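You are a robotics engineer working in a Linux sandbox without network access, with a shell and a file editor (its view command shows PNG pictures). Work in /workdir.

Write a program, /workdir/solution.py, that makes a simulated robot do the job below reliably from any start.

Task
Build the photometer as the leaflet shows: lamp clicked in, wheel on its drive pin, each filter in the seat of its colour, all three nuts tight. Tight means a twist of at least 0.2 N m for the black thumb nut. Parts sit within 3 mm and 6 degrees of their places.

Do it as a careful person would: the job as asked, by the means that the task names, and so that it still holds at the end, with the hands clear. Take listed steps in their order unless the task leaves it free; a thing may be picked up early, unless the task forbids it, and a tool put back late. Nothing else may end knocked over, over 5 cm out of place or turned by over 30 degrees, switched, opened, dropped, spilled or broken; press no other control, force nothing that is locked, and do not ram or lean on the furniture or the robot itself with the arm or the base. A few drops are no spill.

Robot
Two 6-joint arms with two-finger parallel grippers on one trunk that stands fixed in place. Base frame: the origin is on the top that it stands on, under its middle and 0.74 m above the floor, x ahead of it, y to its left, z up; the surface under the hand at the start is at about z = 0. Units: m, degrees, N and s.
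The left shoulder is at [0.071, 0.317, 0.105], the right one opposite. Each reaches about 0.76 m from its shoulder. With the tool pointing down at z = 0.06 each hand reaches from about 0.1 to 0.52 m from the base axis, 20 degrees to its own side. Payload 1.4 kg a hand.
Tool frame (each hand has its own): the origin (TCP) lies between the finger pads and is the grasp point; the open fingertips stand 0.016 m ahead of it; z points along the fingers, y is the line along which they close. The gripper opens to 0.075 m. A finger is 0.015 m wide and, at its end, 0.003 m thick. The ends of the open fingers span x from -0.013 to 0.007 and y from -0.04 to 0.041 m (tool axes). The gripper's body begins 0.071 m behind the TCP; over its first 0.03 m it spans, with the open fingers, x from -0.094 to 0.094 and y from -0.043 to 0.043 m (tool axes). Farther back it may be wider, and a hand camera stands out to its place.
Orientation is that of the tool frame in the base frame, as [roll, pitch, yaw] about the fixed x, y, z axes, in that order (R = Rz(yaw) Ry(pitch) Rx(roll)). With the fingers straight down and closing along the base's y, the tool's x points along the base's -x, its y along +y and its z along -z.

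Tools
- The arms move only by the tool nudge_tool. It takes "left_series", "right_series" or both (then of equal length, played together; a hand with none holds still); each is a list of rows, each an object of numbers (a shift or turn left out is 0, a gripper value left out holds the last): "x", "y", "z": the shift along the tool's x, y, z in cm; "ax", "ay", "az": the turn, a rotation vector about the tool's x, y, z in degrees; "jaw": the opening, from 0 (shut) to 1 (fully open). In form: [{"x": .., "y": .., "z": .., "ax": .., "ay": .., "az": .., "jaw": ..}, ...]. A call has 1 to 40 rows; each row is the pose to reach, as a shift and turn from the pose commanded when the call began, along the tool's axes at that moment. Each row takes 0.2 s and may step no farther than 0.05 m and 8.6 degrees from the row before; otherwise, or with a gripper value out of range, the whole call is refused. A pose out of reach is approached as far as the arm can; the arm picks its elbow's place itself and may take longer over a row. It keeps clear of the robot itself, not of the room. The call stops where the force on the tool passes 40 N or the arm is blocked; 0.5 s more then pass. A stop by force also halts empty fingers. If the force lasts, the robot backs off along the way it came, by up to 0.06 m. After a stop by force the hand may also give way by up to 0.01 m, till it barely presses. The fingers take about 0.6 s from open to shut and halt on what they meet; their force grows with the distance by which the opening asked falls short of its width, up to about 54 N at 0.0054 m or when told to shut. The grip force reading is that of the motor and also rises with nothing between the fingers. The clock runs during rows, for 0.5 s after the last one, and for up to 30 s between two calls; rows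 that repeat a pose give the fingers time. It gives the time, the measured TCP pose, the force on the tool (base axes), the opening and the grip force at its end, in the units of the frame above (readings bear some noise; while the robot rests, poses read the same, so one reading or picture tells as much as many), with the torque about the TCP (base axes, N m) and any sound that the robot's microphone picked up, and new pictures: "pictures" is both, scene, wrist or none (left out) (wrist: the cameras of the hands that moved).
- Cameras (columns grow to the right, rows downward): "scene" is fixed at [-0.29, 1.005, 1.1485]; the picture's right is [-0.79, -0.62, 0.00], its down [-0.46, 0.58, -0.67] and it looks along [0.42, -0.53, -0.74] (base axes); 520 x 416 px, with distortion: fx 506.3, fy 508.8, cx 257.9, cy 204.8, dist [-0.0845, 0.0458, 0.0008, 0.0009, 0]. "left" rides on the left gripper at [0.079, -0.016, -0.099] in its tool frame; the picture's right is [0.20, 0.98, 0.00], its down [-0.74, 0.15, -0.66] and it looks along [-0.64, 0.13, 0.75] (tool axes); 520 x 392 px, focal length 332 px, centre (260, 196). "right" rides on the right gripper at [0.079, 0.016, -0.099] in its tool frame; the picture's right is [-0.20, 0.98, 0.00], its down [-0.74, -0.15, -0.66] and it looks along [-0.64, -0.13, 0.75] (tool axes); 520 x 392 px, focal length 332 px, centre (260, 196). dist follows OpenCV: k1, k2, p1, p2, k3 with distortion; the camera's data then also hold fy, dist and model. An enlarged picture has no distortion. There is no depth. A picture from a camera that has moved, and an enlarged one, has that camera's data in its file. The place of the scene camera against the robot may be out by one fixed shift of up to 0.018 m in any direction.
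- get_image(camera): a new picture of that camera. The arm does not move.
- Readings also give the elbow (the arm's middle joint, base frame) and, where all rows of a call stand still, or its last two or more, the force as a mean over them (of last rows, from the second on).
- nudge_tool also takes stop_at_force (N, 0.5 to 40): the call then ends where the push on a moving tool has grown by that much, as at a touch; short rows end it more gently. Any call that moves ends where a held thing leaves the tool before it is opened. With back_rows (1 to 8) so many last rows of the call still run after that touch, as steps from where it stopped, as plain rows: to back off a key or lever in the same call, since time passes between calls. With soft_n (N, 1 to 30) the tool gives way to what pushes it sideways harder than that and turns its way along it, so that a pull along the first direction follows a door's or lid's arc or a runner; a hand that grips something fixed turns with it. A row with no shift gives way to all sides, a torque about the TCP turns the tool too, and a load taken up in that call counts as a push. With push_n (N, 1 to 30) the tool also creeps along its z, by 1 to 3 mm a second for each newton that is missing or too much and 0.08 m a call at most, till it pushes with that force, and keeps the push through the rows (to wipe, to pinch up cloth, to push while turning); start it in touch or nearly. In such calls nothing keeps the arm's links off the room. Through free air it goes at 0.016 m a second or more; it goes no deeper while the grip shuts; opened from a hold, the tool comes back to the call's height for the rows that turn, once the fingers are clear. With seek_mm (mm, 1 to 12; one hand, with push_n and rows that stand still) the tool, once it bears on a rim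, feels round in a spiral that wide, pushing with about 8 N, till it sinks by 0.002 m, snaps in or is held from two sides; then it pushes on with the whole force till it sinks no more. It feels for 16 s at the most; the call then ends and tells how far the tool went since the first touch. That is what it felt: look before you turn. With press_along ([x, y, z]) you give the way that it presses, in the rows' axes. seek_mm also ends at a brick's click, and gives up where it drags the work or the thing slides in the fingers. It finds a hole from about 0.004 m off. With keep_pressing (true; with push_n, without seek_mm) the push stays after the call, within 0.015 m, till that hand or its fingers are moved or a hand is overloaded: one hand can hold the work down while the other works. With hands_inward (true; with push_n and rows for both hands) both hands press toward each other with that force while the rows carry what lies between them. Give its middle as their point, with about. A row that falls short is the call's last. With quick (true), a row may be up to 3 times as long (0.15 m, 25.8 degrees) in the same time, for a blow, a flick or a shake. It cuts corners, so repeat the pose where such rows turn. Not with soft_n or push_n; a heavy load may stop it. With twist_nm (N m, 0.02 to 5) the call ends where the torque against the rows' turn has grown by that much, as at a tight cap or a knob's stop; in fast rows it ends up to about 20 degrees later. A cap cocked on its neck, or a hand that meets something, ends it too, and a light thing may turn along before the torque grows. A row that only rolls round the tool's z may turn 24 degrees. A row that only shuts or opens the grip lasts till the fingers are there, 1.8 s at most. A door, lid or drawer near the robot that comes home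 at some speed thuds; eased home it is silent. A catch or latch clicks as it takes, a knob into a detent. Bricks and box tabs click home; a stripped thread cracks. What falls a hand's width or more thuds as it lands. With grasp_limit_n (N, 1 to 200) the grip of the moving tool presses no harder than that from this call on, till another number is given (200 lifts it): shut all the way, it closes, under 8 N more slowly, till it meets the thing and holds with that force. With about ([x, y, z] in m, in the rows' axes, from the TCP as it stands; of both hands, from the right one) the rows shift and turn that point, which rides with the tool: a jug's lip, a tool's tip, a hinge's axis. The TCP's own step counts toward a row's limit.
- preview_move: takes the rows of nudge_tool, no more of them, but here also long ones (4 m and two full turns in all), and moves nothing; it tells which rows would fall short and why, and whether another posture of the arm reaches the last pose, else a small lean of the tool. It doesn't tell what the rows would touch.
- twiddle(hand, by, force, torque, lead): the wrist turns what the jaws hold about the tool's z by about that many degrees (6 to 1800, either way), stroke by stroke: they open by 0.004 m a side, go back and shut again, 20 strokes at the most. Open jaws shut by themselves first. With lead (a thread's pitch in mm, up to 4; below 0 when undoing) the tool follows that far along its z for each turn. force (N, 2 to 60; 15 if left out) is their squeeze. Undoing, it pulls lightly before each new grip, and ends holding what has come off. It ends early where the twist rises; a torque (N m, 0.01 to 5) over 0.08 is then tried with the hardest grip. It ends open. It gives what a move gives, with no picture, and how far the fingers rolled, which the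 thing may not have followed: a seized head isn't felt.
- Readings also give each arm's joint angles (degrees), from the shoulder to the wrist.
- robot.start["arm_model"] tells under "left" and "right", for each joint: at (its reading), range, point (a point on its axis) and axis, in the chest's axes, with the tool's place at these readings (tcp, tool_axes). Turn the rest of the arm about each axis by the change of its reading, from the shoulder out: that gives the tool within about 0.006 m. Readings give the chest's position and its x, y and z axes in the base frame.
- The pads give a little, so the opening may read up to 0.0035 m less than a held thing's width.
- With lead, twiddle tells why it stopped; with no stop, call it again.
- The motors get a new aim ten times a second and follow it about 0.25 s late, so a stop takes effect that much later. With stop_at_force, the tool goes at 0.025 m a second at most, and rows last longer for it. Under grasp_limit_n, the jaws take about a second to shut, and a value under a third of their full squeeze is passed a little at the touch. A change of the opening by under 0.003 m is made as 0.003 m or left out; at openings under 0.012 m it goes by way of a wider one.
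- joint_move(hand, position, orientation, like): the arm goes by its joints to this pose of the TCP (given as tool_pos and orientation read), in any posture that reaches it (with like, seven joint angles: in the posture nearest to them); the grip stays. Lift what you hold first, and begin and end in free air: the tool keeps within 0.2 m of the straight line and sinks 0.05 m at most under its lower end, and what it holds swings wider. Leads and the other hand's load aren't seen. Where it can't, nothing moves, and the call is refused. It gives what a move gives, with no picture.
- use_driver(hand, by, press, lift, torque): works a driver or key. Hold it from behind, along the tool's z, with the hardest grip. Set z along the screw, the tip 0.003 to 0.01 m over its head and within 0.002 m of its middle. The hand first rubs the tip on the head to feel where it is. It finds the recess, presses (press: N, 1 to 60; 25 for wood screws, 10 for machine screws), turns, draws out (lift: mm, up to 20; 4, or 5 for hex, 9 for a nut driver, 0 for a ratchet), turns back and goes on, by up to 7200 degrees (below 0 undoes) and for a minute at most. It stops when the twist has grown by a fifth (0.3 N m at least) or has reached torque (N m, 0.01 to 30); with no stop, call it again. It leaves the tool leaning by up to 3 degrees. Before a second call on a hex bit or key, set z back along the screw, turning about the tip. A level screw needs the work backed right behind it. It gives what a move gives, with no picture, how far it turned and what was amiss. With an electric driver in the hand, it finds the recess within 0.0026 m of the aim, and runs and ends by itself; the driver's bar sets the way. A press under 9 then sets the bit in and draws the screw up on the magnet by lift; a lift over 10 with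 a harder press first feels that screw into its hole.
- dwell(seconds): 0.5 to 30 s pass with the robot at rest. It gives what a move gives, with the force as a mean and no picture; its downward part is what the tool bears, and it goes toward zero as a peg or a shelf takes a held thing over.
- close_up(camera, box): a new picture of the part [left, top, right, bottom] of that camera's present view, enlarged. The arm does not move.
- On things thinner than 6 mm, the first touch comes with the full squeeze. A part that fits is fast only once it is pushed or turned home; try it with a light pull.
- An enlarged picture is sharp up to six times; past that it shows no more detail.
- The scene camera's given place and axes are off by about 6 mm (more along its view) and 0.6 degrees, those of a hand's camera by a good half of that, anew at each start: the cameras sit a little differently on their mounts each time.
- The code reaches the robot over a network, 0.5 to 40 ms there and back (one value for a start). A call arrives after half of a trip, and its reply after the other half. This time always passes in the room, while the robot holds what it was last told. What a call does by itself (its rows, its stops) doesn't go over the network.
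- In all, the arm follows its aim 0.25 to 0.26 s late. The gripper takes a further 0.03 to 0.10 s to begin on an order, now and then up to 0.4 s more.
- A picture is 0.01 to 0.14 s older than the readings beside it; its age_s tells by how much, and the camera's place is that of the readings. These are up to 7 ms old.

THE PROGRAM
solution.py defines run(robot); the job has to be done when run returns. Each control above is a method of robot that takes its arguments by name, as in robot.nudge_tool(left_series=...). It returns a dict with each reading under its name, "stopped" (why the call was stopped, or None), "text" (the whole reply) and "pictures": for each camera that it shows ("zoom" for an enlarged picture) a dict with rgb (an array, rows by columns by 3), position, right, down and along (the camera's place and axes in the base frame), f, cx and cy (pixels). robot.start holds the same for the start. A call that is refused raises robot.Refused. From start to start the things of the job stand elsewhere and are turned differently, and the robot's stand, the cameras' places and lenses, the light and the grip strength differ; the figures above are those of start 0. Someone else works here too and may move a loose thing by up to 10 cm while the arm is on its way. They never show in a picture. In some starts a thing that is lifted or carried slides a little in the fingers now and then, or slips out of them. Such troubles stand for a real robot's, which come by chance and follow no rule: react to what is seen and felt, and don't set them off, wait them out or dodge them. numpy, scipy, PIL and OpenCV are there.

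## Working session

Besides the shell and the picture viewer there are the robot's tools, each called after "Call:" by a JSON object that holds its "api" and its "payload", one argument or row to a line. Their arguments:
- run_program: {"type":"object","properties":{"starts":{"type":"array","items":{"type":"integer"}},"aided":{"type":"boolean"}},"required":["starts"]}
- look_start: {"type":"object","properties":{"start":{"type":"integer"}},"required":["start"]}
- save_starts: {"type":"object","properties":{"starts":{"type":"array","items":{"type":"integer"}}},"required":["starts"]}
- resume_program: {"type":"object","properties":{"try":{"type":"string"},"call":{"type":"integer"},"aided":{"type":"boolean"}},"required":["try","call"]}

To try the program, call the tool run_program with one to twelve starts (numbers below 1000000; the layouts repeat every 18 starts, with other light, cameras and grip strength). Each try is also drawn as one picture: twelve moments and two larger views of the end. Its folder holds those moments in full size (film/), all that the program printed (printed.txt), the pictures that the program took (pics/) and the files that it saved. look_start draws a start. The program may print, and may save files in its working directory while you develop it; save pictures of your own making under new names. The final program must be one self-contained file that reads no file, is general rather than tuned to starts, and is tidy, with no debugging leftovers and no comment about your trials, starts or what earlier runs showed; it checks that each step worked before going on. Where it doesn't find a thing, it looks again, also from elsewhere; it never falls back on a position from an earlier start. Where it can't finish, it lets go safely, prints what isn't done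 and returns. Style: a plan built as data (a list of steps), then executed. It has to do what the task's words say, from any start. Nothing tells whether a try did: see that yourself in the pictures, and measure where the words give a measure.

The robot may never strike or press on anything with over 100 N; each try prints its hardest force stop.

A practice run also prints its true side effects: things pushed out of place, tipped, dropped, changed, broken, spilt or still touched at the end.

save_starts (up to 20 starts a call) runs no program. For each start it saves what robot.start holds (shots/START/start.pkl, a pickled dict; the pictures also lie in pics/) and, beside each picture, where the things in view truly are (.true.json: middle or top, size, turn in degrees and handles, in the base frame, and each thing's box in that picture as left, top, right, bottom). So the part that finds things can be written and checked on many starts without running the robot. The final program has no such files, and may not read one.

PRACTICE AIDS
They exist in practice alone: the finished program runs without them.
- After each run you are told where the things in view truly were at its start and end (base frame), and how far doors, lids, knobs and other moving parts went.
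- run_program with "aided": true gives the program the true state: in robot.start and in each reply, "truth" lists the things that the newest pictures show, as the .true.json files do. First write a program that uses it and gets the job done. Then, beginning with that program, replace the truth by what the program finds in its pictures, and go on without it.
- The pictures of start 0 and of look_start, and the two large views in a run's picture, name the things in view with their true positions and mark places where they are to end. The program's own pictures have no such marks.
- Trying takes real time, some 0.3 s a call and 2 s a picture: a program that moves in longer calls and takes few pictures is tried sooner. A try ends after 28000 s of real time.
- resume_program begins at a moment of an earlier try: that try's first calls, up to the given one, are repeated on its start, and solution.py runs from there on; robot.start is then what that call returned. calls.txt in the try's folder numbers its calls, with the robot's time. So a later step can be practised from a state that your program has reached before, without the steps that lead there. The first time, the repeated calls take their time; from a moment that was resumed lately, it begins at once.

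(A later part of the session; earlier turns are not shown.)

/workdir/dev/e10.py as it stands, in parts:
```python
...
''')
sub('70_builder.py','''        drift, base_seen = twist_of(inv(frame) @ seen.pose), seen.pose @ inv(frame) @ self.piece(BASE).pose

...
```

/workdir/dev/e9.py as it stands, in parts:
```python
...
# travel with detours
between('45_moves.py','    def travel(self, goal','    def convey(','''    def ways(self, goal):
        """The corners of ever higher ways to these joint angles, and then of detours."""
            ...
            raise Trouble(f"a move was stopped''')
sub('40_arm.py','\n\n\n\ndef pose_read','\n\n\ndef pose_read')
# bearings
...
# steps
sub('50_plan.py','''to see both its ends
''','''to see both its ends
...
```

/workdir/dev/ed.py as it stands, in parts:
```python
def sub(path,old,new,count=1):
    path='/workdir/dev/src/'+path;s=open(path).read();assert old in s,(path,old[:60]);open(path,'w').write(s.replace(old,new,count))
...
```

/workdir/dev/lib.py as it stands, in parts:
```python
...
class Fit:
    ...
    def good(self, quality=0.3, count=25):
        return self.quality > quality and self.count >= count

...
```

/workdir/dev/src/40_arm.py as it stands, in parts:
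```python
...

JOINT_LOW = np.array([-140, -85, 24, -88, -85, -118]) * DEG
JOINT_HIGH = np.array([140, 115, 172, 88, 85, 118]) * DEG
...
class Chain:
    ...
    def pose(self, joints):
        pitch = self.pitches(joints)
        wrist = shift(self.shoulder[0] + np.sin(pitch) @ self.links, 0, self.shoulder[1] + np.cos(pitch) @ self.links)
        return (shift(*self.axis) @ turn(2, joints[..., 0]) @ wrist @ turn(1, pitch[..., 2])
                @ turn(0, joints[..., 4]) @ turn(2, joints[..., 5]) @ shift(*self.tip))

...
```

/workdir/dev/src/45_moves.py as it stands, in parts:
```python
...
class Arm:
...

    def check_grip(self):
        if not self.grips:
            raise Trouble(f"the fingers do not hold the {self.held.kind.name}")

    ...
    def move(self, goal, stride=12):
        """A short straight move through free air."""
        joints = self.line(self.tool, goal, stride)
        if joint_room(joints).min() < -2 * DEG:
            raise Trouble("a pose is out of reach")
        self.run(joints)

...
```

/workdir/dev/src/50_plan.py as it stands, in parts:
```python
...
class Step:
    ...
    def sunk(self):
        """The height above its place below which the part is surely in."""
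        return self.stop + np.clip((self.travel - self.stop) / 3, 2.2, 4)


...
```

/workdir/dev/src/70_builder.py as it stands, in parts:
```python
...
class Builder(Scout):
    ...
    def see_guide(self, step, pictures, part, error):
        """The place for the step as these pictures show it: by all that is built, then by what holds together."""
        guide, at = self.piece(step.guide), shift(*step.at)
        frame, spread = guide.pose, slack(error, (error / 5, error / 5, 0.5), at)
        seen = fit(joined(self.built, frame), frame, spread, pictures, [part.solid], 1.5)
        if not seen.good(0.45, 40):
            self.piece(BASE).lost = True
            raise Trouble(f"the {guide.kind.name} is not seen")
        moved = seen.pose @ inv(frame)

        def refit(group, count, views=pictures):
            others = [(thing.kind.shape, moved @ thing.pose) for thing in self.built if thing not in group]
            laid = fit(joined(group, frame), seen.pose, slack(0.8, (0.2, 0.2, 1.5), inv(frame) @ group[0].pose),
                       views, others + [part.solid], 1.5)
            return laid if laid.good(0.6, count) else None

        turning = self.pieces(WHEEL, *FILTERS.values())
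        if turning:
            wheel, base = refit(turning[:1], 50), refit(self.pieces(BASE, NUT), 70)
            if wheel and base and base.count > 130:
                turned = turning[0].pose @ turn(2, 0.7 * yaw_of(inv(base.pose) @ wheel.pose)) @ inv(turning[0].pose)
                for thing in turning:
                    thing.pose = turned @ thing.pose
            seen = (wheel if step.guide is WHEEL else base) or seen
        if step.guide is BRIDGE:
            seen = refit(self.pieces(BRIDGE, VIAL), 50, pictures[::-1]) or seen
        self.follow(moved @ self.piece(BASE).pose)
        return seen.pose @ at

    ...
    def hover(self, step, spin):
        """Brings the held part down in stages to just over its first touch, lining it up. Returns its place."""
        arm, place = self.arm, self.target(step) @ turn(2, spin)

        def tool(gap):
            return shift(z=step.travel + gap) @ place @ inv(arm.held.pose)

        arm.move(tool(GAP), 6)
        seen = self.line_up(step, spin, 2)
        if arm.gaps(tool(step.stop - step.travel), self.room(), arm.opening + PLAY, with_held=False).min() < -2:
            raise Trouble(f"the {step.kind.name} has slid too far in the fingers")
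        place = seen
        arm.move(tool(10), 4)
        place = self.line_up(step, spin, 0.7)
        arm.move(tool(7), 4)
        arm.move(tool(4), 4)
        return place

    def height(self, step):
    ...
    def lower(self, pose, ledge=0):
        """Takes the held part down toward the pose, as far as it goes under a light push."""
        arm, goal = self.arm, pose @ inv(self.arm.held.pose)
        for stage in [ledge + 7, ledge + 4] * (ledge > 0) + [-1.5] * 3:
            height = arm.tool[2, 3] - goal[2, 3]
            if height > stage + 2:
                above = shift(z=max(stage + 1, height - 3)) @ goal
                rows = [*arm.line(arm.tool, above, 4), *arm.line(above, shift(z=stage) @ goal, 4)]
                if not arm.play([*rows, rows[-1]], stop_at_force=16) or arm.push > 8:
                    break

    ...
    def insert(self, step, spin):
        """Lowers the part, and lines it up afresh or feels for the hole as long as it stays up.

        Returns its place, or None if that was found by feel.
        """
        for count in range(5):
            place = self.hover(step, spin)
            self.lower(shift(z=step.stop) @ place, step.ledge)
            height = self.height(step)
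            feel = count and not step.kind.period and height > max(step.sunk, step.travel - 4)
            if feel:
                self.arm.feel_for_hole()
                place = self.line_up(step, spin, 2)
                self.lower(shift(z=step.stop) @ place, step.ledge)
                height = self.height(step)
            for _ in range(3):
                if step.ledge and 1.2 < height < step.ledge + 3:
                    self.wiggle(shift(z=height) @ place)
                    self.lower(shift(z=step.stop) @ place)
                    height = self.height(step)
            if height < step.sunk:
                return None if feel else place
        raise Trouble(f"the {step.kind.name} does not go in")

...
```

```bash
cd /workdir/dev; cat hooks.py drive_solution.py t18.py brief.sh ed.py build.sh; cat t18a.txt t18b.txt | cut -c1-250
```

```text
"""development hooks: log calls, fits and overlays"""
import numpy as np,time,os,pickle,cv2,inspect,re
np.set_printoptions(precision=1,suppress=True,linewidth=200)
class Dev:
    def __init__(s,robot,M,overlays=True):
        s.r=robot;s.M=M;s.Refused=robot.Refused;s.start=robot.start;s.f=open('log.txt','w',buffering=1);s.n=0;s.t=0;s.k=0;s.t0=time.time();s.truth={};s.calls=[];os.makedirs('ov',exist_ok=True);s.keep(robot.start)
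        fit0=M.fit;names={id(k.shape):k.name for k in [M.BASE]+[st.kind for st in M.PLAN]}
        def fit(shape,guess,spread,pictures,others=(),margin=2.0):
            F=fit0(shape,guess,spread,pictures,others,margin);who=inspect.stack(0)[1].function
            if who not in('sightings','find_base','add_fingers','matched') or (who=='find_base' and F.quality>.6):
                d=M.twist_of(M.inv(guess)@F.pose);d[:3]=F.pose[:3,3]-guess[:3,3];d[3:]/=M.DEG;s.k+=1
                s.say(f'  fit{s.k} {who} {names.get(id(shape),'guide')} q{F.quality:.2f} n{F.count} at{F.pose[:3,3]} d{d}')
                if overlays and who!='find_base':
                    ims=[]
                    for p in pictures:
                        im=p.data['rgb'].copy()
                        for x,y in M.Outline(p,shape,F.pose,others,margin).pixels: cv2.circle(im,(int(round(x)),int(round(y))),1,(255,0,255),-1)
                        ims.append(cv2.resize(im,(520,392)))
                    cv2.imwrite(f'ov/{s.k}.jpg',np.hstack(ims)[...,::-1]);pickle.dump((names.get(id(shape)),guess,spread,[(p.eye,p.hand[1],p.hand[0].blocks,p.grey,dict(p.data,rgb=cv2.imencode('.png',p.data['rgb'])[1])) for p in pictures],[(names.get(id(a)),b) for a,b in others],margin),open(f'ov/{s.k}.pkl','wb'))
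            return F
        M.fit=fit
        rec0=M.recognised
        def recognised(kind,pictures,guesses,known):
            t=time.time();F=rec0(kind,pictures,guesses,known);s.k+=1
            s.say(f'  rec{s.k} {kind.name} {len(pictures)}p q{F.quality:.2f} n{F.count:.0f} lead{(guesses[0]@kind.middle)[:3,3]} mid{(F.pose@kind.middle)[:3,3]} lean{M.lean_of(F.pose)/M.DEG:.0f} {time.time()-t:.0f}s')
            ims=[]
            for p in pictures:
                im=p.data['rgb'].copy()
                for x,y in M.Outline(p,kind.shape,F.pose,[k.solid for k in known],1).pixels: cv2.circle(im,(int(round(x)),int(round(y))),1,(255,0,255),-1)
                ims.append(cv2.resize(im,(520,392)))
            cv2.imwrite(f'ov/{s.k}.jpg',np.hstack(ims)[...,::-1])
            pickle.dump((kind.name,[(p.eye,p.hand[1],p.hand[0].blocks,p.grey,dict(p.data,rgb=cv2.imencode('.png',p.data['rgb'])[1])) for p in pictures],guesses,[(k.kind.name,k.pose) for k in known]),open(f'ov/{s.k}.rec','wb'))
            return F
        M.recognised=recognised
    def say(s,*a): print(*a,file=s.f)
    def keep(s,o):
        for t in o.get('truth') or []: s.truth[t['name'],tuple(t['centre'])]=t
    def __getattr__(s,n):
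        f=getattr(s.r,n)
        def g(**k):
            o=f(**k);s.n+=1;s.t=o.get('time_s',s.t);s.last=o;s.keep(o);who=[x.function for x in inspect.stack(0)[1:4]]
            h=k.get('hand') or ('left' if 'left_series' in k else 'right' if 'right_series' in k else None)
            if h:
                rows=k.get(h+'_series');ex={a:b for a,b in k.items() if 'series' not in a and a!='hand'}
                odd=[l for l in o["text"].split("\n") if l and ("of reach" in l or not re.match(r"(left|right|chest |time_s|truth)",l.strip()))]
                s.say(f"#{s.n} {s.t:.0f}s {h[0]} {'<'.join(w for w in who if w!='play')} {len(rows) if rows else n} p{1000*np.array(o[h+'_tool_pos'])} F{np.array(o[h+'_wrist_force'])} T{np.round(o[h+'_ft_torque'],2).tolist()} o{1000*o[h+'_opening']:.1f}",ex or '',*[l[:300] for l in odd])
            return o
        return g

def names(M): return {k.name:k for k in [M.BASE,M.POLE,M.SHOULDER,M.PILLAR]+[st.kind for st in M.PLAN]}
def save(r,b,tag,extra=None):
    pk=lambda L:[(t.kind.name,t.pose,t.lost,t.tumbled) for t in L]
    st=dict(n=r.n,start=r.start,arms=[(a.calibration,a.grey,a.aim,a.held and (a.held.kind.name,a.held.pose),a.snapped) for a in b.arms],
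        arm=b.arms.index(b.arm),bare=b.bare,extra=extra,**{n:pk(getattr(b,n)) for n in('built','loose','fixed','misses')})
    os.makedirs('ck',exist_ok=True);pickle.dump(st,open(f'ck/{tag}.pkl','wb'));r.say(f'== checkpoint {tag} call {r.n} t={r.t:.0f} wall={time.time()-r.t0:.0f}')
def load(r,M,path):
    st=pickle.load(open('/workdir/runs/'+path,'rb'));now=r.start;r.start=st['start'];r.n=st['n'];b=M.Builder(r);K=names(M)
    for a,(c,g,aim,h,sn) in zip(b.arms,st['arms']):
        a.calibration,a.chain,a.grey,a.aim,a.reply,a.snapped=c,c.chain,g,aim,now,sn;a.held=h and M.Thing(K[h[0]],h[1])
    for n in('built','loose','fixed','misses'): setattr(b,n,[M.Thing(K[k],*rest) for k,*rest in st[n]])
    b.arm=b.arms[st['arm']];b.bare=st['bare']
    return b,st['extra']
def sabotage(r,M,chance,seed,once=True):
    '''let go of the part somewhere on its carry'''
    rng=np.random.default_rng(seed);run0=M.Arm.run;done={}
    def run(a,joints,opening=None):
        st=inspect.stack(0);key=getattr(r,'step',None)
        if a.held and st[1].function=='convey' and st[2].function=='attempt' and key not in done:
            done[key]=1
            if rng.random()<(chance(key) if callable(chance) else chance):
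                n=int(rng.integers(3,len(joints)));w=a.opening
                a.play(list(joints[:n]),[0]*(n-1)+[w+12]);a.play([a.joints],0)
                r.say('SABOTAGE',a.held.kind.name,n,len(joints),(a.tool@a.held.pose)[:3,3]);raise M.Trouble('dropped on purpose')
        return run0(a,joints,opening)
    M.Arm.run=run
def drive(robot,M,resume=None,until=99,overlays=True,drops=0,prepare=None):
    """M.run with logging and checkpoints"""
    import traceback,sys
    r=Dev(robot,M,overlays);B0=M.Builder;att0=B0.attempt;count={};first=0
    if resume:
        b,first=load(r,M,resume);b.get_bearings=lambda:True;prepare and prepare(b);M.Builder=lambda robot:b
    if drops: sabotage(r,M,drops,int(time.time()*1e3)%100000)
    plan=list(M.PLAN);M.PLAN[:]=plan[first:] if resume else plan
    def attempt(b,step):
        i=plan.index(step);k=count[i]=count.get(i,-1)+1
        r.step=i
        if i>=until: return True
        save(r,b,f'{i}_{k}',i);r.say('STEP',i,k,step.kind.name)
        try: return att0(b,step)
        except Exception as e:
            where='<'.join(f.name for f in traceback.extract_tb(sys.exc_info()[2])[:0:-1]);r.say('!!',i,k,repr(e),where);print(f'[{i}.{k} call {r.n} {where}]',end=' ');raise
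    B0.attempt=attempt
    try: M.run(r)
    finally: print(f't={r.t:.0f} wall={time.time()-r.t0:.0f} calls={r.n}')
import sys; sys.path.insert(0,'/workdir/dev')
import lib as M,hooks
def run(robot): hooks.drive(robot,M)
import sys
from t10 import *
class R: pass
def fake_play(self,joints,opening=None,touching=False,**o):
    T=self.chain.pose(np.array(joints));self.path=self.calibration.tool(np.array(joints));self.lim=joint_room(np.array(joints)).min()/DEG;T=T[-1]
    self.reply=dict(self.reply,**{self.side+'_tool_pos':T[:3,3]/1000,self.side+'_orientation':Rotation.from_matrix(T[:3,:3]).as_euler('xyz',degrees=True)},stopped=None)
    if opening is not None: self.reply[self.side+'_opening']=np.ravel(opening)[-1]/1000
    return True
Arm.play=fake_play
for k in map(int,sys.argv[1:]):
    st,S,base,things=scene(k);r=R();r.start=st;b=Builder(r);t=time.time()
    for h in('left','right'):
        P=[s['pic'] for s in S if s['h']==h];g=table_grey(P)
        for p in P:p.grey=g
    loose=[Thing(kk,levelled(T)) for kk,T in things];pl=[l for l in loose if l.kind is PLUG][0];sp=[l for l in loose if l.kind is SPACER];df=[l for l in loose if l.kind is DIFFUSER][0]
    u=min(((s.place-df.place) for s in sp),key=norm)
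    b.loose=[l for l in loose if l.kind is not NUT]+[Thing(NUT,shift(*(pl.place+u*i))) for i in(1,2,3)]
    b.built=[Thing(BASE,base)];b.bare=bare_table([s['pic'] for s in S]);bd=backdrop(b.bare,b.loose);b.fixed+=bd;line=f'{k:2} wall{len(bd)}:{min([x.place[0]-45 for x in bd]):.0f}'
    for a in b.arms: a.play([a.posture(*PARKED)])
    for step in PLAN:
      line+=f' {step.kind.name[:3]}'
      try:
        for tr in range(3):
            th,c=b.choose(step);b.take_turn(c.arm);a=c.arm;line+=f":{a.side[0]}{np.arcsin(c.grip[2,0])/-DEG:.0f}"
            a.travel(a.raised(th.pose@c.grip,60),b.room(),step.kind.grip[0]+16)
            a.play([a.calibration.joints(th.pose@c.grip)],step.kind.grip[0]-1.5);a.held=Thing(step.kind,inv(c.grip));b.loose.remove(th)
            if c.spin is None:
                p=b.resting_place(step);a.convey(shift(z=12)@p,b.room());line+=f'@{p[0,3]:.0f},{p[1,3]:.0f}';a.held=None;b.loose.append(Thing(step.kind,levelled(p)));a.play([a.raised(a.tool,50)])
            else:
                T=b.target(step)@turn(2,c.spin);a.convey(shift(z=step.travel+GAP)@T,b.room());P=a.path@a.held.pose
                line+=f'z{np.median(P[:,2,3]):.0f}'+(f'L{lean_of(P).max()/DEG:.0f}' if lean_of(P).max()>5*DEG else '');a.held=None;b.built.append(Thing(step.kind,T));a.play([a.raised(T@c.grip,step.kind.height-step.kind.grip[1]+8)],40);break
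      except (Trouble,Stuck) as e:
        line+=f'!!{e}';b.arm.held=None;b.built.append(Thing(step.kind,b.target(step)));b.arm.play([b.arm.posture(*PARKED)])
    print(line,f'{time.time()-t:.0f}s',flush=True)
#!/bin/sh
# brief.sh run from to : log between two step marks without travel noise
sed -n "/^STEP $2/,/^STEP $3/p" /workdir/runs/$1/log.txt | grep -v "travel\|^#.*rest\|run<move\|regrip" | sed 's/ T\[[^]]*\]//; s/{.*}//' | cut -c1-${4:-150}
def sub(path,old,new,count=1):
    path='/workdir/dev/src/'+path;s=open(path).read();assert old in s,(path,old[:60]);open(path,'w').write(s.replace(old,new,count))
def between(path,a,b,new):
    path='/workdir/dev/src/'+path;s=open(path).read();i=s.index(a);j=s.index(b,i) if b else len(s);open(path,'w').write(s[:i]+new+s[j:])
#!/bin/sh
cat /workdir/dev/src/*.py > /workdir/dev/lib.py
 0 wall26:575 lam:l-0z49 dif:l-0z48 whe:l5z61 thu:l-0z55 red:l-0z41 ora:l10z35 yel:l-0z25 gre:l-5z31 tea:l5z33 blu:l5z45 pur:l5z38 whi:l-0z46 spa:l15z26 spa:l20z38 bri:r35z50 thu:l5z34 thu:l-0z25 via:l30z25 hoo:l15z25 67s
 1 wall35:560 lam:r-5z49 dif:r-10z44 whe:l15z70 thu:r-0z52 red:r-0z88 ora:r15z51 yel:l-10z25 gre:l10z69 tea:l10z33 blu:l-5z32 pur:l-5z58 whi:l15z77 spa:r15z41 spa:r10z36 bri:r10z77 thu:r10z25 thu:r5z25 via:r10z26 hoo:r20z78 50s
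 2 wall27:545 lam:l-5z49 dif:r-10z44 whe:l5z56 thu:l20z53 red:l5z79 ora:l-0z29 yel:l-0z25 gre:l-5z43 tea:l5z36 blu:l-0z33 pur:l5z32 whi:l10z73 spa:r25z46 spa:r15z34 bri:r-10z26 thu:r20z26 thu:r10z25 via:r20z90 hoo:l20z25 43s
 3 wall21:560 lam:l-5z40 dif:l-5z49 whe:l5z65 thu:l5z43 red:l-0z58 ora:l10z35 yel:l-0z26 gre:l-5z38 tea:l5z33 blu:l5z50 pur:l5z40 whi:l-0z54 spa:l10z25 spa:l10z31 bri:l30z25 thu:l10z25 thu:l5z25 via:l40z25 hoo:l25z25 39s
 4 wall22:580 lam:r-5z45 dif:r-10z46 whe:l10z58 thu:r10z47 red:l10z79 ora:l-0z36 yel:l-5z25 gre:l-10z49 tea:l5z33 blu:l-5z33 pur:l5z51 whi:l10z68 spa:r-15z25 spa:r10z34 bri:r20z68 thu:r15z25 thu:r5z26 via:r15z44 hoo:l25z25 40s
 5 wall37:570 lam:r-5z48 dif:r-5z34 whe:r20z101 thu:r-0z32 red:r5z79 ora:r10z48 yel:l-10z25 gre:l-10z53 tea:l-5z36 blu:l-5z28 pur:l-5z26 whi:r10z55 spa:r15z36 spa:r10z29 bri:r10z60 thu:r10z25 thu:r5z25 via:r15z25 hoo:l35z25 52s
 6 wall32:505 lam:l-5z49 dif:l-0z33 whe:l5z68 thu:l-5z55 red:l-0z64 ora:l10z35 yel:l-5z25 gre:l-5z30 tea:l-5z25 blu:l5z30 pur:l5z29 whi:l-0z60 spa:l15z50 spa:l10z25 bri:l20z114 thu:l5z32 thu:l5z26 via:l10z53 hoo:l15z41 52s
 7 wall33:520 lam:r-10z45 dif:r-10z47 whe:l5z50 thu:r10z49 red:l5z79 ora:l-0z36 yel:l-5z25 gre:l-10z38 tea:l5z32 blu:l-5z55 pur:l-5z44 whi:l-0z66 spa:r15z26 spa:r10z44 bri:r15z104 thu:r10z30 thu:r5z31 via:r15z89 hoo:l20z25 54s
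 8 wall26:535 lam:r-5z49 dif:r-5z49 whe:r5z88 thu:r-5z55 red:r-0z66 ora:r10z36 yel:r-0z27 gre:r-5z36 tea:r-5z36 blu:r5z44 pur:r5z38 whi:r10z48 spa:r10z42 spa:r10z33 bri:r-0z53 thu:r5z31 thu:r5z29 via:r40z25 hoo:r20z28 41s
 9 wall23:545 lam:r-5z48 dif:r-5z45 whe:l-10z39L6 thu:r5z46 red:r-5z86L6 ora:r20z46 yel:l-15z25 gre:l-10z53 tea:l10z35 blu:l-5z30 pur:l-5z47 whi:l15z68 spa:r15z25 spa:r10z32 bri:r10z53 thu:r10z25 thu:r5z26 via:r-10z25 hoo:l35z25 64s
10 wall27:565 lam:r-5z48 dif:r-5z49 whe:r-10z70 thu:r-0z58 red:r-0z64 ora:r10z53 yel:r-0z36 gre:r-0z48 tea:r-0z25 blu:r5z49 pur:r5z34 whi:r10z62 spa:r10z26 spa:r10z42 bri:r-10z52 thu:r5z25 thu:r5z42 via:r10z25 hoo:r40z25 43s
11 wall25:565 lam:l-0z49 dif:l-10z44 whe:l5z59 thu:l-0z47 red:l-0z49 ora:l10z36 yel:l-0z25 gre:l-5z36 tea:l5z29 blu:l5z44 pur:l5z35 whi:l-0z67 spa:l10z25 spa:l10z49 bri:l10z92 thu:l5z25 thu:l-0z34 via:r40z25 hoo:l20z25 45s
12 wall31:525 lam:r-5z49 dif:r-5z49 whe:l15z52 thu:r-0z49 red:r-5z86L6 ora:r20z37 yel:l-10z25 gre:l-10z46 tea:l10z34 blu:l-5z59 pur:l-5z43 whi:l15z67 spa:r15z25 spa:r10z45 bri:r20z25 thu:r10z25 thu:r5z36 via:r10z25 hoo:l35z25 46s
13 wall18:555 lam:l-0z44 dif:l-10z48 whe:l35@420,-40:l-5z74 thu:l-0z47 red:l-0z78 ora:l10z36 yel:l-0z27 gre:l-5z44 tea:l-5z36 blu:l5z59 pur:l5z47 whi:l10z58 spa:l10z25 spa:l10z31 bri:l20z118 thu:l5z25 thu:l5z30 via:r-5@390,-100:l20z25 hoo:l15z74 58s
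14 wall29:545 lam:r-5z48 dif:r-5z47 whe:l15z101 thu:r-0z38 red:r-5z93L6 ora:r15z51 yel:l-15z25 gre:l-5z45 tea:l10z36 blu:l-5z35 pur:l-5z58 whi:l15z73 spa:r15z25 spa:r10z34 bri:r-5z74 thu:r10z25 thu:r5z26 via:r15z25 hoo:l35z25 47s
15 wall26:570 lam:r-5z42 dif:r-10z43 whe:l10z39 thu:r10z42 red:l10z70 ora:l10z33 yel:l-5z26 gre:l-10z35 tea:l5z32 blu:l-5z32 pur:l5z47 whi:l10z62 spa:r20z42 spa:r10z32 bri:r15z26 thu:r15z25 thu:r5z27 via:r15z36 hoo:l25z107 42s
16 wall23:565 lam:l-5z49 dif:l-5z49 whe:l5z97 thu:l-5z49 red:l-0z48 ora:l10z36 yel:l-0z25 gre:l-5z36 tea:l5z29 blu:l5z51 pur:l5z38 whi:l-0z60 spa:l15z26 spa:l10z39 bri:l-0z96 thu:l10z25 thu:l5z32 via:l10z45 hoo:l20z103 43s
17 wall25:530 lam:l-5z49 dif:l-5z47 whe:l5z76 thu:l-5z49 red:l-0z53 ora:l10z34 yel:l-0z25 gre:l-5z36 tea:l5z34 blu:l5z52 pur:l5z41 whi:l-0z64 spa:l15z26 spa:l-15z25 bri:l-15z52 thu:l10z25 thu:l15z25 via:l-10z123L14 hoo:l15z25 42s
```

```bash
cd /workdir/dev; ./brief.sh 041_start113 "18 0" "18 1" 140 | head -90
```

```text
STEP 18 0 hood
  fit450 measure hood q0.95 n193 at[442.4 314.8   4.4] d[-4.7  3.1  5.1  1.3 -0.8 -0. ]
  fit451 measure hood q0.92 n195 at[441.8 314.3   4.6] d[-0.6 -0.5  0.2  1.1 -0.6  0. ]
  fit452 measure hood q0.82 n201 at[441.6 314.4   5.6] d[-0.3  0.1  1.   1.  -0.6  0. ]
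#805 1368s l set_fingers<take 1 p[449.8 311.5  66. ] F[-2.6 -0.1 -0.2] o45.1  stops so far: 1, the hardest at 40 N
#806 1376s l run<convey 33 p[ 328.4 -120.3  225. ] F[ 4.  -7.1  5. ] o45.1  stops so far: 1, the hardest at 40 N
  fit453 line_up hood q0.85 n217 at[ 322.2 -122.3  155.1] d[ 0.6  0.5 -0.7  1.1 -0.5 -0.2]
  fit454 see_guide guide q0.90 n315 at[ 323.9 -122.8   82. ] d[ 2.5 -0.   2.   0.   0.7  0.5]
  fit455 refit guide q0.00 n0 at[ 323.9 -122.8   82. ] d[ 0.  0.  0.  0. -0. -0.]
  fit456 refit guide q0.91 n240 at[ 324.1 -122.8   81.8] d[ 0.3  0.  -0.3  0.  -0.1 -0.2]
  fit457 refit guide q0.92 n72 at[ 323.5 -122.9   82. ] d[-0.7 -0.1  0.3 -0.4  0.1  0.3]
  fit458 line_up hood q0.86 n217 at[ 327.6 -128.5  158.5] d[ 0.  -0.  -0.1 -0.   0.1 -0. ]
  fit459 see_guide guide q0.88 n228 at[ 324.8 -123.8   80.1] d[ 3.4 -1.   0.1  0.4  0.5  0.5]
  fit460 refit guide q0.00 n0 at[ 324.8 -123.8   80.1] d[ 0.  0.  0.  0. -0. -0.]
  fit461 refit guide q0.92 n189 at[ 325.7 -124.1   79.4] d[ 0.9 -0.3 -0.8 -0.2  0.  -0.3]
  fit462 refit guide q0.86 n32 at[ 325.4 -124.    78.2] d[-0.3  0.  -1.2  0.  -0.  -0.7]
#815 1385s l lower<insert 10 p[ 332.7 -128.1  182.3] F[ 4.4 -7.1  3.5] o45.1  stops so far: 1, the hardest at 40 N
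#816 1386s l lower<insert 3 p[ 333.  -127.6  180.7] F[ 3.9 -7.3  2.4] o45.1  stops so far: 1, the hardest at 40 N
#817 1388s l lower<insert 7 p[ 336.5 -135.1  172.3] F[ 0.9 -0.8 11.1] o44.9  stops so far: 1, the hardest at 40 N
  fit463 line_up hood q0.65 n202 at[ 325.2 -125.5   99.6] d[-6.1  9.6  0.4 -5.3  8.5 -0.1]
  fit464 see_guide guide q0.76 n392 at[ 322.6 -120.9   79. ] d[ 1.1  1.9 -1.   0.5  0.  -0.3]
  fit465 refit guide q0.00 n0 at[ 322.6 -120.9   79. ] d[ 0.  0.  0.  0. -0.  0.]
  fit466 refit guide q0.89 n252 at[ 323.2 -121.    78.6] d[ 0.6 -0.1 -0.4  0.1 -0.  -0.2]
  fit467 refit guide q0.50 n62 at[ 323.3 -121.6   77.3] d[ 0.1 -0.6 -1.4 -0.1  0.1 -0.6]
#820 1395s l wiggle<insert 25 p[ 335.9 -132.3  174.9] F[-1.   0.5  1.2] o44.9  stops so far: 1, the hardest at 40 N
#821 1397s l lower<insert 7 p[ 333.4 -130.1  164.6] F[-0.1 -1.4  8.3] o44.9  stops so far: 1, the hardest at 40 N
  fit468 line_up hood q0.79 n203 at[ 322.2 -121.3   93.4] d[-4.   6.2  2.6 -2.7  4.7  0. ]
  fit469 see_guide guide q0.82 n488 at[ 323.3 -121.4   79.1] d[ 1.9  1.4 -0.9  1.2 -1.1 -0.8]
  fit470 refit guide q0.96 n18 at[ 323.7 -121.    78.5] d[ 0.4  0.4 -0.6 -0.   0.   0.7]
  fit471 refit guide q0.83 n240 at[ 323.8 -121.6   78.8] d[ 0.5 -0.2 -0.3  0.1  0.   0.1]
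  fit472 refit guide q0.90 n42 at[ 323.3 -122.6   78.2] d[-0.4 -0.9 -0.6 -0.2  0.   0.1]
#824 1404s l wiggle<insert 24 p[ 332.2 -127.   162.7] F[-4.4  6.2  8.7] o44.9  stops so far: 1, the hardest at 40 N
#825 1405s l lower<insert 4 p[ 332.7 -127.6  161.5] F[-7.4  8.7 16.8] o44.9  stops so far: 1, the hardest at 40 N
  fit473 line_up hood q0.73 n205 at[ 324.6 -122.6   90.3] d[ 0.5 -0.4  0.6  0.7 -0.1 -0.1]
  fit474 see_guide guide q0.76 n487 at[ 324.3 -120.9   77.1] d[ 2.9  1.9 -2.9  1.1 -0.8 -0.5]
  fit475 refit guide q0.00 n0 at[ 324.3 -120.9   77.1] d[ 0.  0.  0. -0. -0.  0.]
  fit476 refit guide q0.80 n240 at[ 324.5 -121.    76.8] d[ 0.2 -0.1 -0.3  0.3 -0.1  0.1]
  fit477 refit guide q0.91 n42 at[ 323.9 -122.3   76.2] d[-0.6 -1.4 -0.6 -0.2  0.1  0.2]
#828 1412s l wiggle<insert 24 p[ 335.1 -131.1  162.4] F[-8.1 11.9 11.9] o44.9  stops so far: 1, the hardest at 40 N
#829 1413s l lower<insert 3 p[ 335.  -131.3  161.9] F[-6.4 10.  19.2] o44.9  stops so far: 1, the hardest at 40 N
  fit478 line_up hood q0.65 n199 at[ 328.1 -127.6   92.8] d[ 1.  -0.4  2.3  2.  -1.5 -0.2]
  fit479 see_guide guide q0.64 n481 at[ 324.1 -120.9   76.5] d[-1.7  1.2 -3.5  1.1 -1.  -0.3]
  fit480 refit guide q0.00 n0 at[ 324.1 -120.9   76.5] d[0. 0. 0. 0. 0. 0.]
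  fit481 refit guide q0.81 n240 at[ 324.5 -121.1   76.1] d[ 0.4 -0.3 -0.4  0.3  0.1  0.2]
  fit482 refit guide q0.37 n86 at[ 324.1 -122.7   75.2] d[-0.3 -1.6 -0.8 -0.2  0.1  0.4]
  fit483 line_up hood q0.65 n212 at[ 326.8 -117.9  139. ] d[-0.4  0.7 -1.2 -0.9  1.6 -0.1]
  fit484 see_guide guide q0.89 n237 at[ 325.  -121.6   80.2] d[-0.8  0.5  0.2  0.7  0.1 -0.4]
  fit485 refit guide q0.00 n0 at[ 325.  -121.6   80.2] d[ 0.  0.  0.  0. -0.  0.]
  fit486 refit guide q0.91 n220 at[ 325.  -121.5   80.2] d[-0.   0.1 -0.   0.  -0.1 -0.1]
  fit487 refit guide q0.00 n0 at[ 325.  -121.5   80.2] d[ 0.  0.  0. -0. -0. -0.]
  fit488 line_up hood q0.66 n212 at[ 322.5 -117.9  145.2] d[-0.1  0.1  0.  -0.   0.   0. ]
  fit489 see_guide guide q0.90 n206 at[ 326.4 -123.    79.9] d[ 0.6 -0.9 -0.1  1.  -0.4 -1. ]
  fit490 refit guide q0.00 n0 at[ 326.4 -123.    79.9] d[ 0.  0.  0. -0. -0.  0.]
  fit491 refit guide q0.95 n190 at[ 326.4 -122.9   79.9] d[-0.   0.1 -0.   0.1 -0.1 -0.1]
  fit492 refit guide q0.00 n0 at[ 326.4 -122.9   79.9] d[ 0.  0.  0.  0. -0.  0.]
#840 1426s l lower<insert 11 p[ 334.9 -126.2  181.2] F[ 2.3 -4.9  1.4] o44.9  stops so far: 1, the hardest at 40 N
#841 1427s l lower<insert 3 p[ 336.2 -125.9  180. ] F[-1.6  0.9 -1. ] o44.9  stops so far: 1, the hardest at 40 N
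#842 1429s l lower<insert 8 p[ 332.7 -129.   163.1] F[-1.9  3.4 11.7] o44.9  stops so far: 1, the hardest at 40 N
  fit493 line_up hood q0.68 n211 at[ 324.  -125.    93.1] d[-0.6  0.5  0.1  0.1 -0.3  0.1]
  fit494 see_guide guide q0.77 n455 at[ 323.1 -122.8   78.5] d[-2.7 -0.7 -1.5  1.4 -1.3 -0.3]
  fit495 refit guide q0.00 n0 at[ 323.1 -122.8   78.5] d[ 0.  0.  0. -0. -0. -0.]
  fit496 refit guide q0.81 n240 at[ 323.4 -122.9   78.2] d[ 0.2 -0.1 -0.4  0.3 -0.1  0. ]
  fit497 refit guide q0.84 n42 at[ 322.8 -124.6   77.5] d[-0.5 -1.7 -0.7 -0.2  0.1  0.5]
#845 1436s l wiggle<insert 24 p[ 334.  -129.7  163.8] F[-3.   3.4  7. ] o44.9  stops so far: 1, the hardest at 40 N
#846 1437s l lower<insert 4 p[ 334.9 -129.3  162.4] F[-4.3  6.7 13.4] o44.9  stops so far: 1, the hardest at 40 N
  fit498 line_up hood q0.64 n210 at[ 326.8 -125.4   92.9] d[ 0.6 -0.1  0.5  1.2 -0.9 -0.1]
  fit499 see_guide guide q0.75 n437 at[ 324.5 -121.2   77.7] d[-1.3  0.9 -2.3  1.2 -1.2 -0.3]
  fit500 refit guide q0.00 n0 at[ 324.5 -121.2   77.7] d[ 0.  0.  0.  0. -0.  0.]
  fit501 refit guide q0.81 n240 at[ 324.8 -121.4   77.3] d[ 0.3 -0.2 -0.4  0.3  0.   0.1]
  fit502 refit guide q0.83 n40 at[ 324.3 -123.1   76.7] d[-0.5 -1.7 -0.6 -0.2  0.1  0.5]
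#849 1444s l wiggle<insert 24 p[ 335.8 -131.7  163. ] F[-4.8  7.2 11.3] o44.9  stops so far: 1, the hardest at 40 N
#850 1446s l lower<insert 5 p[ 335.6 -132.1  161.8] F[-4.7  7.3 17.4] o44.9  stops so far: 1, the hardest at 40 N
  fit503 line_up hood q0.65 n198 at[ 325.8 -126.3   93.1] d[-0.2  0.9  0.6  0.6  0.2 -0.1]
  fit504 see_guide guide q0.72 n441 at[ 322.9 -121.7   76.7] d[-2.9  0.4 -3.3  1.2 -0.9 -0.2]
  fit505 refit guide q0.00 n0 at[ 322.9 -121.7   76.7] d[ 0.  0.  0. -0.  0.  0.]
  fit506 refit guide q0.82 n240 at[ 323.4 -121.9   76.3] d[ 0.5 -0.2 -0.4  0.2  0.   0. ]
  fit507 refit guide q0.92 n36 at[ 323.2 -123.2   75.7] d[-0.2 -1.3 -0.6 -0.1  0.1  0.3]
#853 1452s l wiggle<insert 24 p[ 338.3 -131.5  162.6] F[-5.4  6.7 12.5] o44.9  stops so far: 1, the hardest at 40 N
#854 1454s l lower<insert 5 p[ 337.6 -132.2  161.2] F[-4.7  8.9 19.3] o44.9  stops so far: 1, the hardest at 40 N
  fit508 line_up hood q0.62 n200 at[ 327.6 -126.    93. ] d[-0.1  0.9  0.6  0.7  0.3 -0.1]
  fit509 see_guide guide q0.71 n430 at[ 324.  -121.2   76.1] d[-1.7  0.8 -3.9  1.  -0.9  0.1]
  fit510 refit guide q0.00 n0 at[ 324.  -121.2   76.1] d[ 0.  0.  0.  0. -0. -0.]
  fit511 refit guide q0.82 n240 at[ 324.4 -121.4   75.7] d[ 0.4 -0.2 -0.4  0.2  0.   0. ]
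  fit512 refit guide q0.81 n40 at[ 324.5 -122.9   74.8] d[ 0.  -1.5 -0.9 -0.2  0.2  0.1]
  fit513 line_up hood q0.65 n199 at[ 323.3 -117.1  135.8] d[-2.5  0.2 -1.9 -2.  -0.3  0.7]
  fit514 see_guide guide q0.86 n250 at[ 324.9 -122.1   80.5] d[-0.9 -0.   0.5  0.5 -0.3  0.1]
  fit515 refit guide q0.00 n0 at[ 324.9 -122.1   80.5] d[ 0.  0.  0. -0.  0.  0.]
  fit516 refit guide q0.88 n240 at[ 324.9 -122.1   80.5] d[ 0.  -0.  -0.1  0.1 -0.   0. ]
  fit517 refit guide q0.00 n0 at[ 324.9 -122.1   80.5] d[ 0.  0.  0.  0.  0. -0.]
  fit518 line_up hood q0.68 n199 at[ 320.3 -116.   143.5] d[-0.5  0.6  0.3 -0.8  1.   0. ]
```

```bash
cd /workdir/dev; cp -r src src_v6; python - <<'E'
from ed import *
sub('40_arm.py','[-140, -85, 24, -88','[-140, -85, 34, -88')
sub('50_plan.py','''        return self.stop + np.clip((self.travel - self.stop) / 3, 2.2, 4)
''','''        return max(self.stop + np.clip((self.travel - self.stop) / 3, 2.2, 4), self.past_ledge)

    @property
    def past_ledge(self):
        return max(1.2, self.ledge - 6)
''')
sub('70_builder.py','''        if not seen.good(0.45, 40):
''','''        if not (seen.good(0.45, 40) or seen.good(0.8, 20)):
''')
sub('70_builder.py','''        arm.move(tool(7), 4)
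        arm.move(tool(4), 4)
        return place
''','''        for gap in (7, 4, 3.5, 3):
            if gap >= 4 or arm.aside(place) > 1.2:
                arm.move(tool(gap), 4)
        return place
''')
sub('70_builder.py','''        for stage in [ledge + 7, ledge + 4] * (ledge > 0) + [-1.5] * 3:
            height = arm.tool[2, 3] - goal[2, 3]
            if height > stage + 2:
''','''        for stage in [ledge + gap for gap in (7, 4, 3.5, 3) if ledge] + [-1.5] * 3:
            height = arm.tool[2, 3] - goal[2, 3]
            if height > stage + 2 or stage > 0 and height > ledge and arm.aside(pose) > 1.2:
''')
sub('70_builder.py','if step.ledge and 1.2 < height < step.ledge + 3:','if step.ledge and step.past_ledge < height < step.ledge + 3:')
sub('45_moves.py','''    def check_grip(self):
''','''    def aside(self, pose):
        """How far the foot of the held part is from being right over the pose."""
        return norm((self.tool @ self.held.pose - pose)[:2, 3])

    def check_grip(self):
''')
E
sh build.sh; (python t18.py 0 1 2 3 4 5 6 7 8 > t18c.txt 2>&1 &) ; python t18.py 9 10 11 12 13 14 15 16 17 > t18d.txt 2>&1; sleep 20; cat t18c.txt t18d.txt | cut -c1-260
```

```text
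 0 wall26:575 lam:l-0z49 dif:l-0z48 whe:l5z61 thu:l-0z55 red:l-0z41 ora:l10z35 yel:l-0z25 gre:l-5z31 tea:l5z33 blu:l5z45 pur:l5z38 whi:l-0z46 spa:l15z26 spa:l-15z37 bri:r35z49 thu:l5z34 thu:l-0z25 via:l30z25 hoo:l15z25 55s
 1 wall35:560 lam:r-5z49 dif:r-10z44 whe:l15z70 thu:r-0z52 red:r-0z88 ora:r15z51 yel:l-10z25 gre:l10z69 tea:l10z33 blu:l-5z32 pur:l-5z58 whi:l15z77 spa:r15z41 spa:r10z36 bri:r10z77 thu:r10z25 thu:r5z25 via:r10z26 hoo:r20z78 64s
 2 wall27:545 lam:l-5z49 dif:r-10z44 whe:l5z56 thu:r15z49 red:l5z79 ora:l-0z29 yel:l-0z25 gre:l-5z43 tea:l5z36 blu:l-0z33 pur:l5z32 whi:l10z73 spa:r25z46 spa:r15z34 bri:r-10z26 thu:r20z26 thu:r10z25 via:r20z89 hoo:l20z25 53s
 3 wall21:560 lam:l-5z40 dif:l-5z49 whe:l5z65 thu:l5z43 red:l-0z58 ora:l10z35 yel:l-0z26 gre:l-5z38 tea:l5z33 blu:l5z50 pur:l5z40 whi:l-0z54 spa:l10z25 spa:l10z31 bri:l35z37 thu:l10z25 thu:l5z25 via:r40z25 hoo:l25z25 50s
 4 wall22:580 lam:r-5z45 dif:r-10z46 whe:l10z58 thu:r10z47 red:l10z79 ora:l-0z36 yel:l-5z25 gre:l-10z49 tea:l5z33 blu:l-5z33 pur:l5z51 whi:l10z68 spa:r-15z25 spa:r10z34 bri:r20z68 thu:r15z25 thu:r5z26 via:r15z44 hoo:l25z25 52s
 5 wall37:570 lam:r-5z48 dif:r-5z34 whe:r20z101 thu:r-0z32 red:r5z79 ora:r10z48 yel:l-10z25 gre:l-10z53 tea:l-5z36 blu:l-5z28 pur:l-5z26 whi:l15z43 spa:r15z36 spa:r10z29 bri:r10z60 thu:r10z25 thu:r5z25 via:r15z25 hoo:l35z25 66s
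 6 wall32:505 lam:l-5z49 dif:l-0z33 whe:l5z68 thu:l-5z55 red:l-0z64 ora:l10z35 yel:l-5z25 gre:l-5z30 tea:l-5z25 blu:l5z30 pur:l5z29 whi:l-0z60 spa:l15z50 spa:l10z25 bri:l20z114 thu:l5z32 thu:l5z26 via:l10z53 hoo:l15z41 66s
 7 wall33:520 lam:r-10z45 dif:r-10z47 whe:l5z50 thu:r10z49 red:l5z79 ora:l-0z36 yel:l-5z25 gre:l-10z38 tea:l5z32 blu:l-5z55 pur:l-5z44 whi:l-0z66 spa:r15z26 spa:r10z44 bri:r15z104 thu:r10z30 thu:r5z31 via:r15z89 hoo:l20z25 73s
 8 wall26:535 lam:r-5z49 dif:r-5z49 whe:r5z88 thu:r-5z55 red:r-0z66 ora:r10z36 yel:r-0z27 gre:r-5z36 tea:r-5z36 blu:r5z44 pur:r5z38 whi:r10z48 spa:r10z42 spa:r10z33 bri:r-0z53 thu:r5z31 thu:r5z29 via:r40z25 hoo:r25z28 59s
 9 wall23:545 lam:r-5z48 dif:r-5z45 whe:l-10z39L6 thu:r5z46 red:r-5z86L6 ora:r20z46 yel:l-15z25 gre:l-10z53 tea:l10z35 blu:l-5z30 pur:l-5z47 whi:l15z68 spa:r15z25 spa:r10z32 bri:r10z53 thu:r10z25 thu:r5z26 via:r-10z25 hoo:l35z25 52s
10 wall27:565 lam:r-5z48 dif:r-5z49 whe:r-10z70 thu:r-0z58 red:r-0z64 ora:r10z53 yel:r-0z36 gre:r-0z48 tea:r-0z25 blu:r5z49 pur:r5z34 whi:r10z62 spa:r10z26 spa:r10z42 bri:r-10z52 thu:r5z25 thu:r5z42 via:r10z25 hoo:r40z25 54s
11 wall25:565 lam:l-0z49 dif:l-10z44 whe:l5z59 thu:l-0z47 red:l-0z49 ora:l10z36 yel:l-0z25 gre:l-5z36 tea:l5z29 blu:l5z44 pur:l5z35 whi:l-0z67 spa:l10z25 spa:l10z49 bri:l10z92 thu:l5z25 thu:l-0z34 via:r40z25 hoo:l20z25 55s
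12 wall31:525 lam:r-5z49 dif:r-5z49 whe:l15z52 thu:r-0z49 red:r-5z86L6 ora:r25z47 yel:l-10z25 gre:l-10z46 tea:l10z34 blu:l-5z59 pur:l-5z43 whi:l15z67 spa:r15z25 spa:r10z45 bri:r20z25 thu:r10z25 thu:r5z36 via:r10z25 hoo:l35z25 57s
13 wall18:555 lam:l-0z44 dif:l-10z48 whe:l35@420,-40:l-5z74 thu:l-0z47 red:l-0z78 ora:l10z36 yel:l-0z27 gre:l-5z44 tea:l-5z36 blu:l5z59 pur:l5z47 whi:l10z58 spa:l10z25 spa:l10z31 bri:l20z118 thu:l5z25 thu:l5z30 via:r-5@390,-100:l-15z32L8 hoo:l15z74 76s
14 wall29:545 lam:r-5z48 dif:r-5z47 whe:l15z101 thu:r-0z38 red:r-5z93L6 ora:r20z54 yel:l-15z25 gre:l-5z45 tea:l10z36 blu:l-5z35 pur:l-5z58 whi:l15z73 spa:r15z25 spa:r10z34 bri:r-5z74 thu:r10z25 thu:r5z26 via:r15z25 hoo:l35z25 58s
15 wall26:570 lam:r-5z42 dif:r-10z43 whe:l10z39 thu:r10z42 red:l10z70 ora:l10z33 yel:l-5z26 gre:l-10z35 tea:l5z32 blu:l-5z32 pur:l5z47 whi:l10z62 spa:r20z42 spa:r10z32 bri:r15z26 thu:r15z25 thu:r5z27 via:r15z36 hoo:l25z107 53s
16 wall23:565 lam:l-5z49 dif:l-5z49 whe:l5z97 thu:l-5z49 red:l-0z48 ora:l10z36 yel:l-0z25 gre:l-5z36 tea:l5z29 blu:l5z51 pur:l5z38 whi:l-0z60 spa:l15z26 spa:l10z39 bri:l-0z96 thu:l10z25 thu:l5z32 via:l10z45 hoo:l20z103 56s
17 wall25:530 lam:l-5z49 dif:l-5z47 whe:l5z76 thu:l-5z49 red:l-0z53 ora:l10z34 yel:l-0z25 gre:l-5z36 tea:l5z34 blu:l5z52 pur:l5z41 whi:l-0z64 spa:l15z26 spa:l-15z25 bri:l-15z52 thu:l10z25 thu:l-5z25 via:l-10z123L14 hoo:l15z25 60s
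```

```bash
cd /workdir/dev; grep -n '.\{121,\}' src/*.py; grep -n "#" src/*.py | grep -v "# ---" | cut -c1-170
```

```text
src/20_things.py:14:    "brown": ((8, 30), (0.4, 1), (0.3, 9)), "pale": ((0, 360), (0, 0.15), (0.7, 9)), "metal": ((0, 360), (0, 0.55), (0, 9)),
src/20_things.py:53:        return [(colour, points[~self.shape.hides(points, eye, -0.3)]) for colour, points in (*self.patches, *self.flanks)]
src/20_things.py:124:           13.5, 16, [(13.3, 14.6), (7.2, 16)], [("black", circle(10, 16, 10)), ("brass", circle(5.8, 16, 8))], (27, 4.5),
src/20_things.py:136:            Shape().rim(12, 62.3).rim(23, 60, -1).rim(21, 62, 1).rim(23, 0, 1).underside(23, 20.5).wall(23, 2, 58).drum(23, 0, 60),
src/20_things.py:139:POLE = Kind("camera pole", Shape().drum(52, 0, 50).drum(42, 0, 110).drum(35, 0, 200, (-25, 0)).drum(45, 0, 500, (-65, 0)),
src/30_vision.py:56:        u, v = np.meshgrid(*((np.arange(0, size, 4) + 1.5 - at) / self.focal for size, at in zip(self.size, self.centre)))
src/35_finding.py:73:    candidates = [vote for kind in seen for vote in votes(kind, pictures, seen[kind]) if vote[0] > 0.35 and wanted(vote[1])]
src/35_finding.py:85:    guesses = [pose for _, pose in picture.plan.spots(kind, 0)[:2] if on_table(pose[:, 3])] if guess is None else [guess]
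src/35_finding.py:120:            cell = np.hstack([cells(carried(turned, points)) + i * len(SCREEN) for i, (_, points) in enumerate(patches)])
src/35_finding.py:140:    points = np.vstack([eye + rays * (z + thickness - eye[2]) / rays[:, 2:].clip(max=-0.1) for z in (FLOOR, 32, 62, 88)])
src/35_finding.py:142:    fine = np.flatnonzero(resting & (clearance(points, known) > 0.4 * thickness) & (norm(points - eye, axis=1) < 1.6 * eye[2]))
src/35_finding.py:144:    points = points[on_table(points.T) & picture.shows(points, [thing.solid for thing in known if thing.kind is PILLAR])]
src/45_moves.py:118:        length = np.cumsum([0, *np.maximum(norm(steps[:, :3], axis=1) / stride, norm(steps[:, 3:], axis=1) / (8 * DEG))])
src/45_moves.py:183:        joints = self.calibration.joints(shift(z=height) @ frame @ turn(1, -np.arange(0, 50, 2) * DEG) @ inv(frame) @ tool)
src/45_moves.py:272:        joints = joints[near[self.gaps(tools[near], things, FULL_OPENING).min(1) > 25][:150]] if len(near) else joints[:0]
src/50_plan.py:59:    """For each tilt and heading of the grips, how awkward it is to hold a part at the pose and up to the lift above it."""
src/60_builder.py:109:        whole = replace(BASE, shape=joined(self.built, base.pose), rings=[(66, 59)] if self.pieces(WHEEL) else BASE.rings)
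src/60_builder.py:154:        if thing.kind in FILTERS.values() and not thing.tumbled and picture.likeness(thing.kind, thing.pose[None])[0] < 0.25:
src/60_builder.py:215:                if thing.lost and self.in_reach(lead.middle) and all(norm(lead.middle - other.middle) > 12 for other in tried):
src/70_builder.py:61:            options = [(thing, carry) for thing in parts for arm in self.arms for carry in self.carries(arm, thing, step)]
src/10_geometry.py:64:        self.edges = np.zeros((0, 3, 3))  # point, direction, and the side it is seen from
src/20_things.py:4:SPINDLE, STUD, DRIVE_PIN = (-30, 0), (18, 0), (-30, -22.5)  # on the base
src/20_things.py:7:SEATS = {colour: tuple(at[:2]) for colour, at in zip(SEAT_COLOURS, circle(48, 0, 8))}  # on the wheel
src/20_things.py:8:COLOURS = {  # the ranges of hue, of saturation and of brightness against the table
src/20_things.py:26:    rings: list = ()  # (radius, height) of the circles that catch the eye from above
src/20_things.py:27:    patches: list = ()  # (colour, points of that colour)
src/20_things.py:28:    grip: tuple = ()  # its width where it is gripped, and the fingertips' height above its foot
src/20_things.py:30:    period: float = 0.0  # the turn after which it looks the same again; 0 if it is round
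src/20_things.py:31:    flanks: list = ()  # (colour, points of that colour) on its sides and underneath
src/20_things.py:146:FINGER = np.array([  # along the tool's z: how far back a finger reaches in x, and its thickness
src/20_things.py:190:    lost: bool = False  # it is no longer known to be at that pose
src/20_things.py:191:    tumbled: bool = False  # it may lie any way up
src/30_vision.py:165:    quality: float = 0.0  # from 0 for no likeness to 1 for every edge in place
src/30_vision.py:166:    count: int = 0  # edge points in view
src/30_vision.py:167:    certainty: np.ndarray = None  # inverse covariance of a twist of the pose, from the pictures alone
src/35_finding.py:5:FLOOR = 2.0  # between the table and the bottom of a tray
src/35_finding.py:7:SCREEN = np.array([(x, y, 0.0) for y in range(-14, 15) for x in range(-14, 15)])  # a thing reaches 12 cells of it
src/45_moves.py:3:DEPTH = 400  # how far ahead of the robot the hands go on their way from one place to another
src/45_moves.py:4:WAYS = (  # how far a way rises at its ends, and how far it tucks the arm in and unrolls the wrist between them
src/45_moves.py:34:    TUCKED = np.array([-10, 75, 80, 0]) * DEG  # the four middle joints with the hand high up
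src/45_moves.py:40:        self.aim = pose_read(self.reply, side)  # what the last order comes to in free air, as it would be read
src/45_moves.py:43:        self.held = None  # a thing with its pose in the tool's frame
src/45_moves.py:44:        self.jolts = 0  # how often it has been stopped since it last took a thing
src/45_moves.py:45:        self.caution = 1.0  # the share of the usual margins that it keeps
src/50_plan.py:9:    guide: Kind  # the piece of the photometer on which its place lies
src/50_plan.py:10:    at: tuple  # where its foot comes to lie on the guide
src/50_plan.py:11:    travel: float  # how far it slides down from the first touch
src/50_plan.py:12:    stop: float = 0  # how far above its place it comes to rest before it is fastened
src/50_plan.py:13:    fastening: str = ""  # "click" or "screw"
src/50_plan.py:14:    ledge: float = 0  # how far above its place it may catch on the way down
src/50_plan.py:15:    askew: float = 90 * DEG  # how far off its length the fingers may close, for the camera to see both its ends
src/50_plan.py:43:TILTS = np.arange(-40, 41, 5) * DEG  # about the line along which the fingers close; above zero the camera rises
src/50_plan.py:46:STROKE = 35 * DEG  # how far the hand must be able to turn a nut to either side of its heading
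src/50_plan.py:47:PLAY = 8  # room between each finger and a part that it is about to take
src/50_plan.py:77:    grip: np.ndarray  # the tool in the part's frame
src/50_plan.py:78:    spin: float = None  # its turn about its own axis beyond that of its place; None if it is to be set down first
src/60_builder.py:5:PARKED = (-50, -10, 75, 85, 0, 110)  # joint angles of the right arm, in degrees
src/60_builder.py:16:        self.arm = self.arms[0]  # the one whose turn it is
src/60_builder.py:19:        self.misses = []  # things that were looked for in vain
src/70_builder.py:5:SQUEEZE = 40  # newtons
src/70_builder.py:7:TIGHT = 0.42  # newton metres as they are read, the wrist's own friction included
src/70_builder.py:8:GAP = 14  # how far over its first touch a part is lined up
src/70_builder.py:17:        self.unrest = 0.0  # how far to stray from the easiest grip, so that a new attempt differs from the last
src/70_builder.py:353:            if step.fastening and place is None:  # it takes a fresh grip to fasten a part that was pushed about
```

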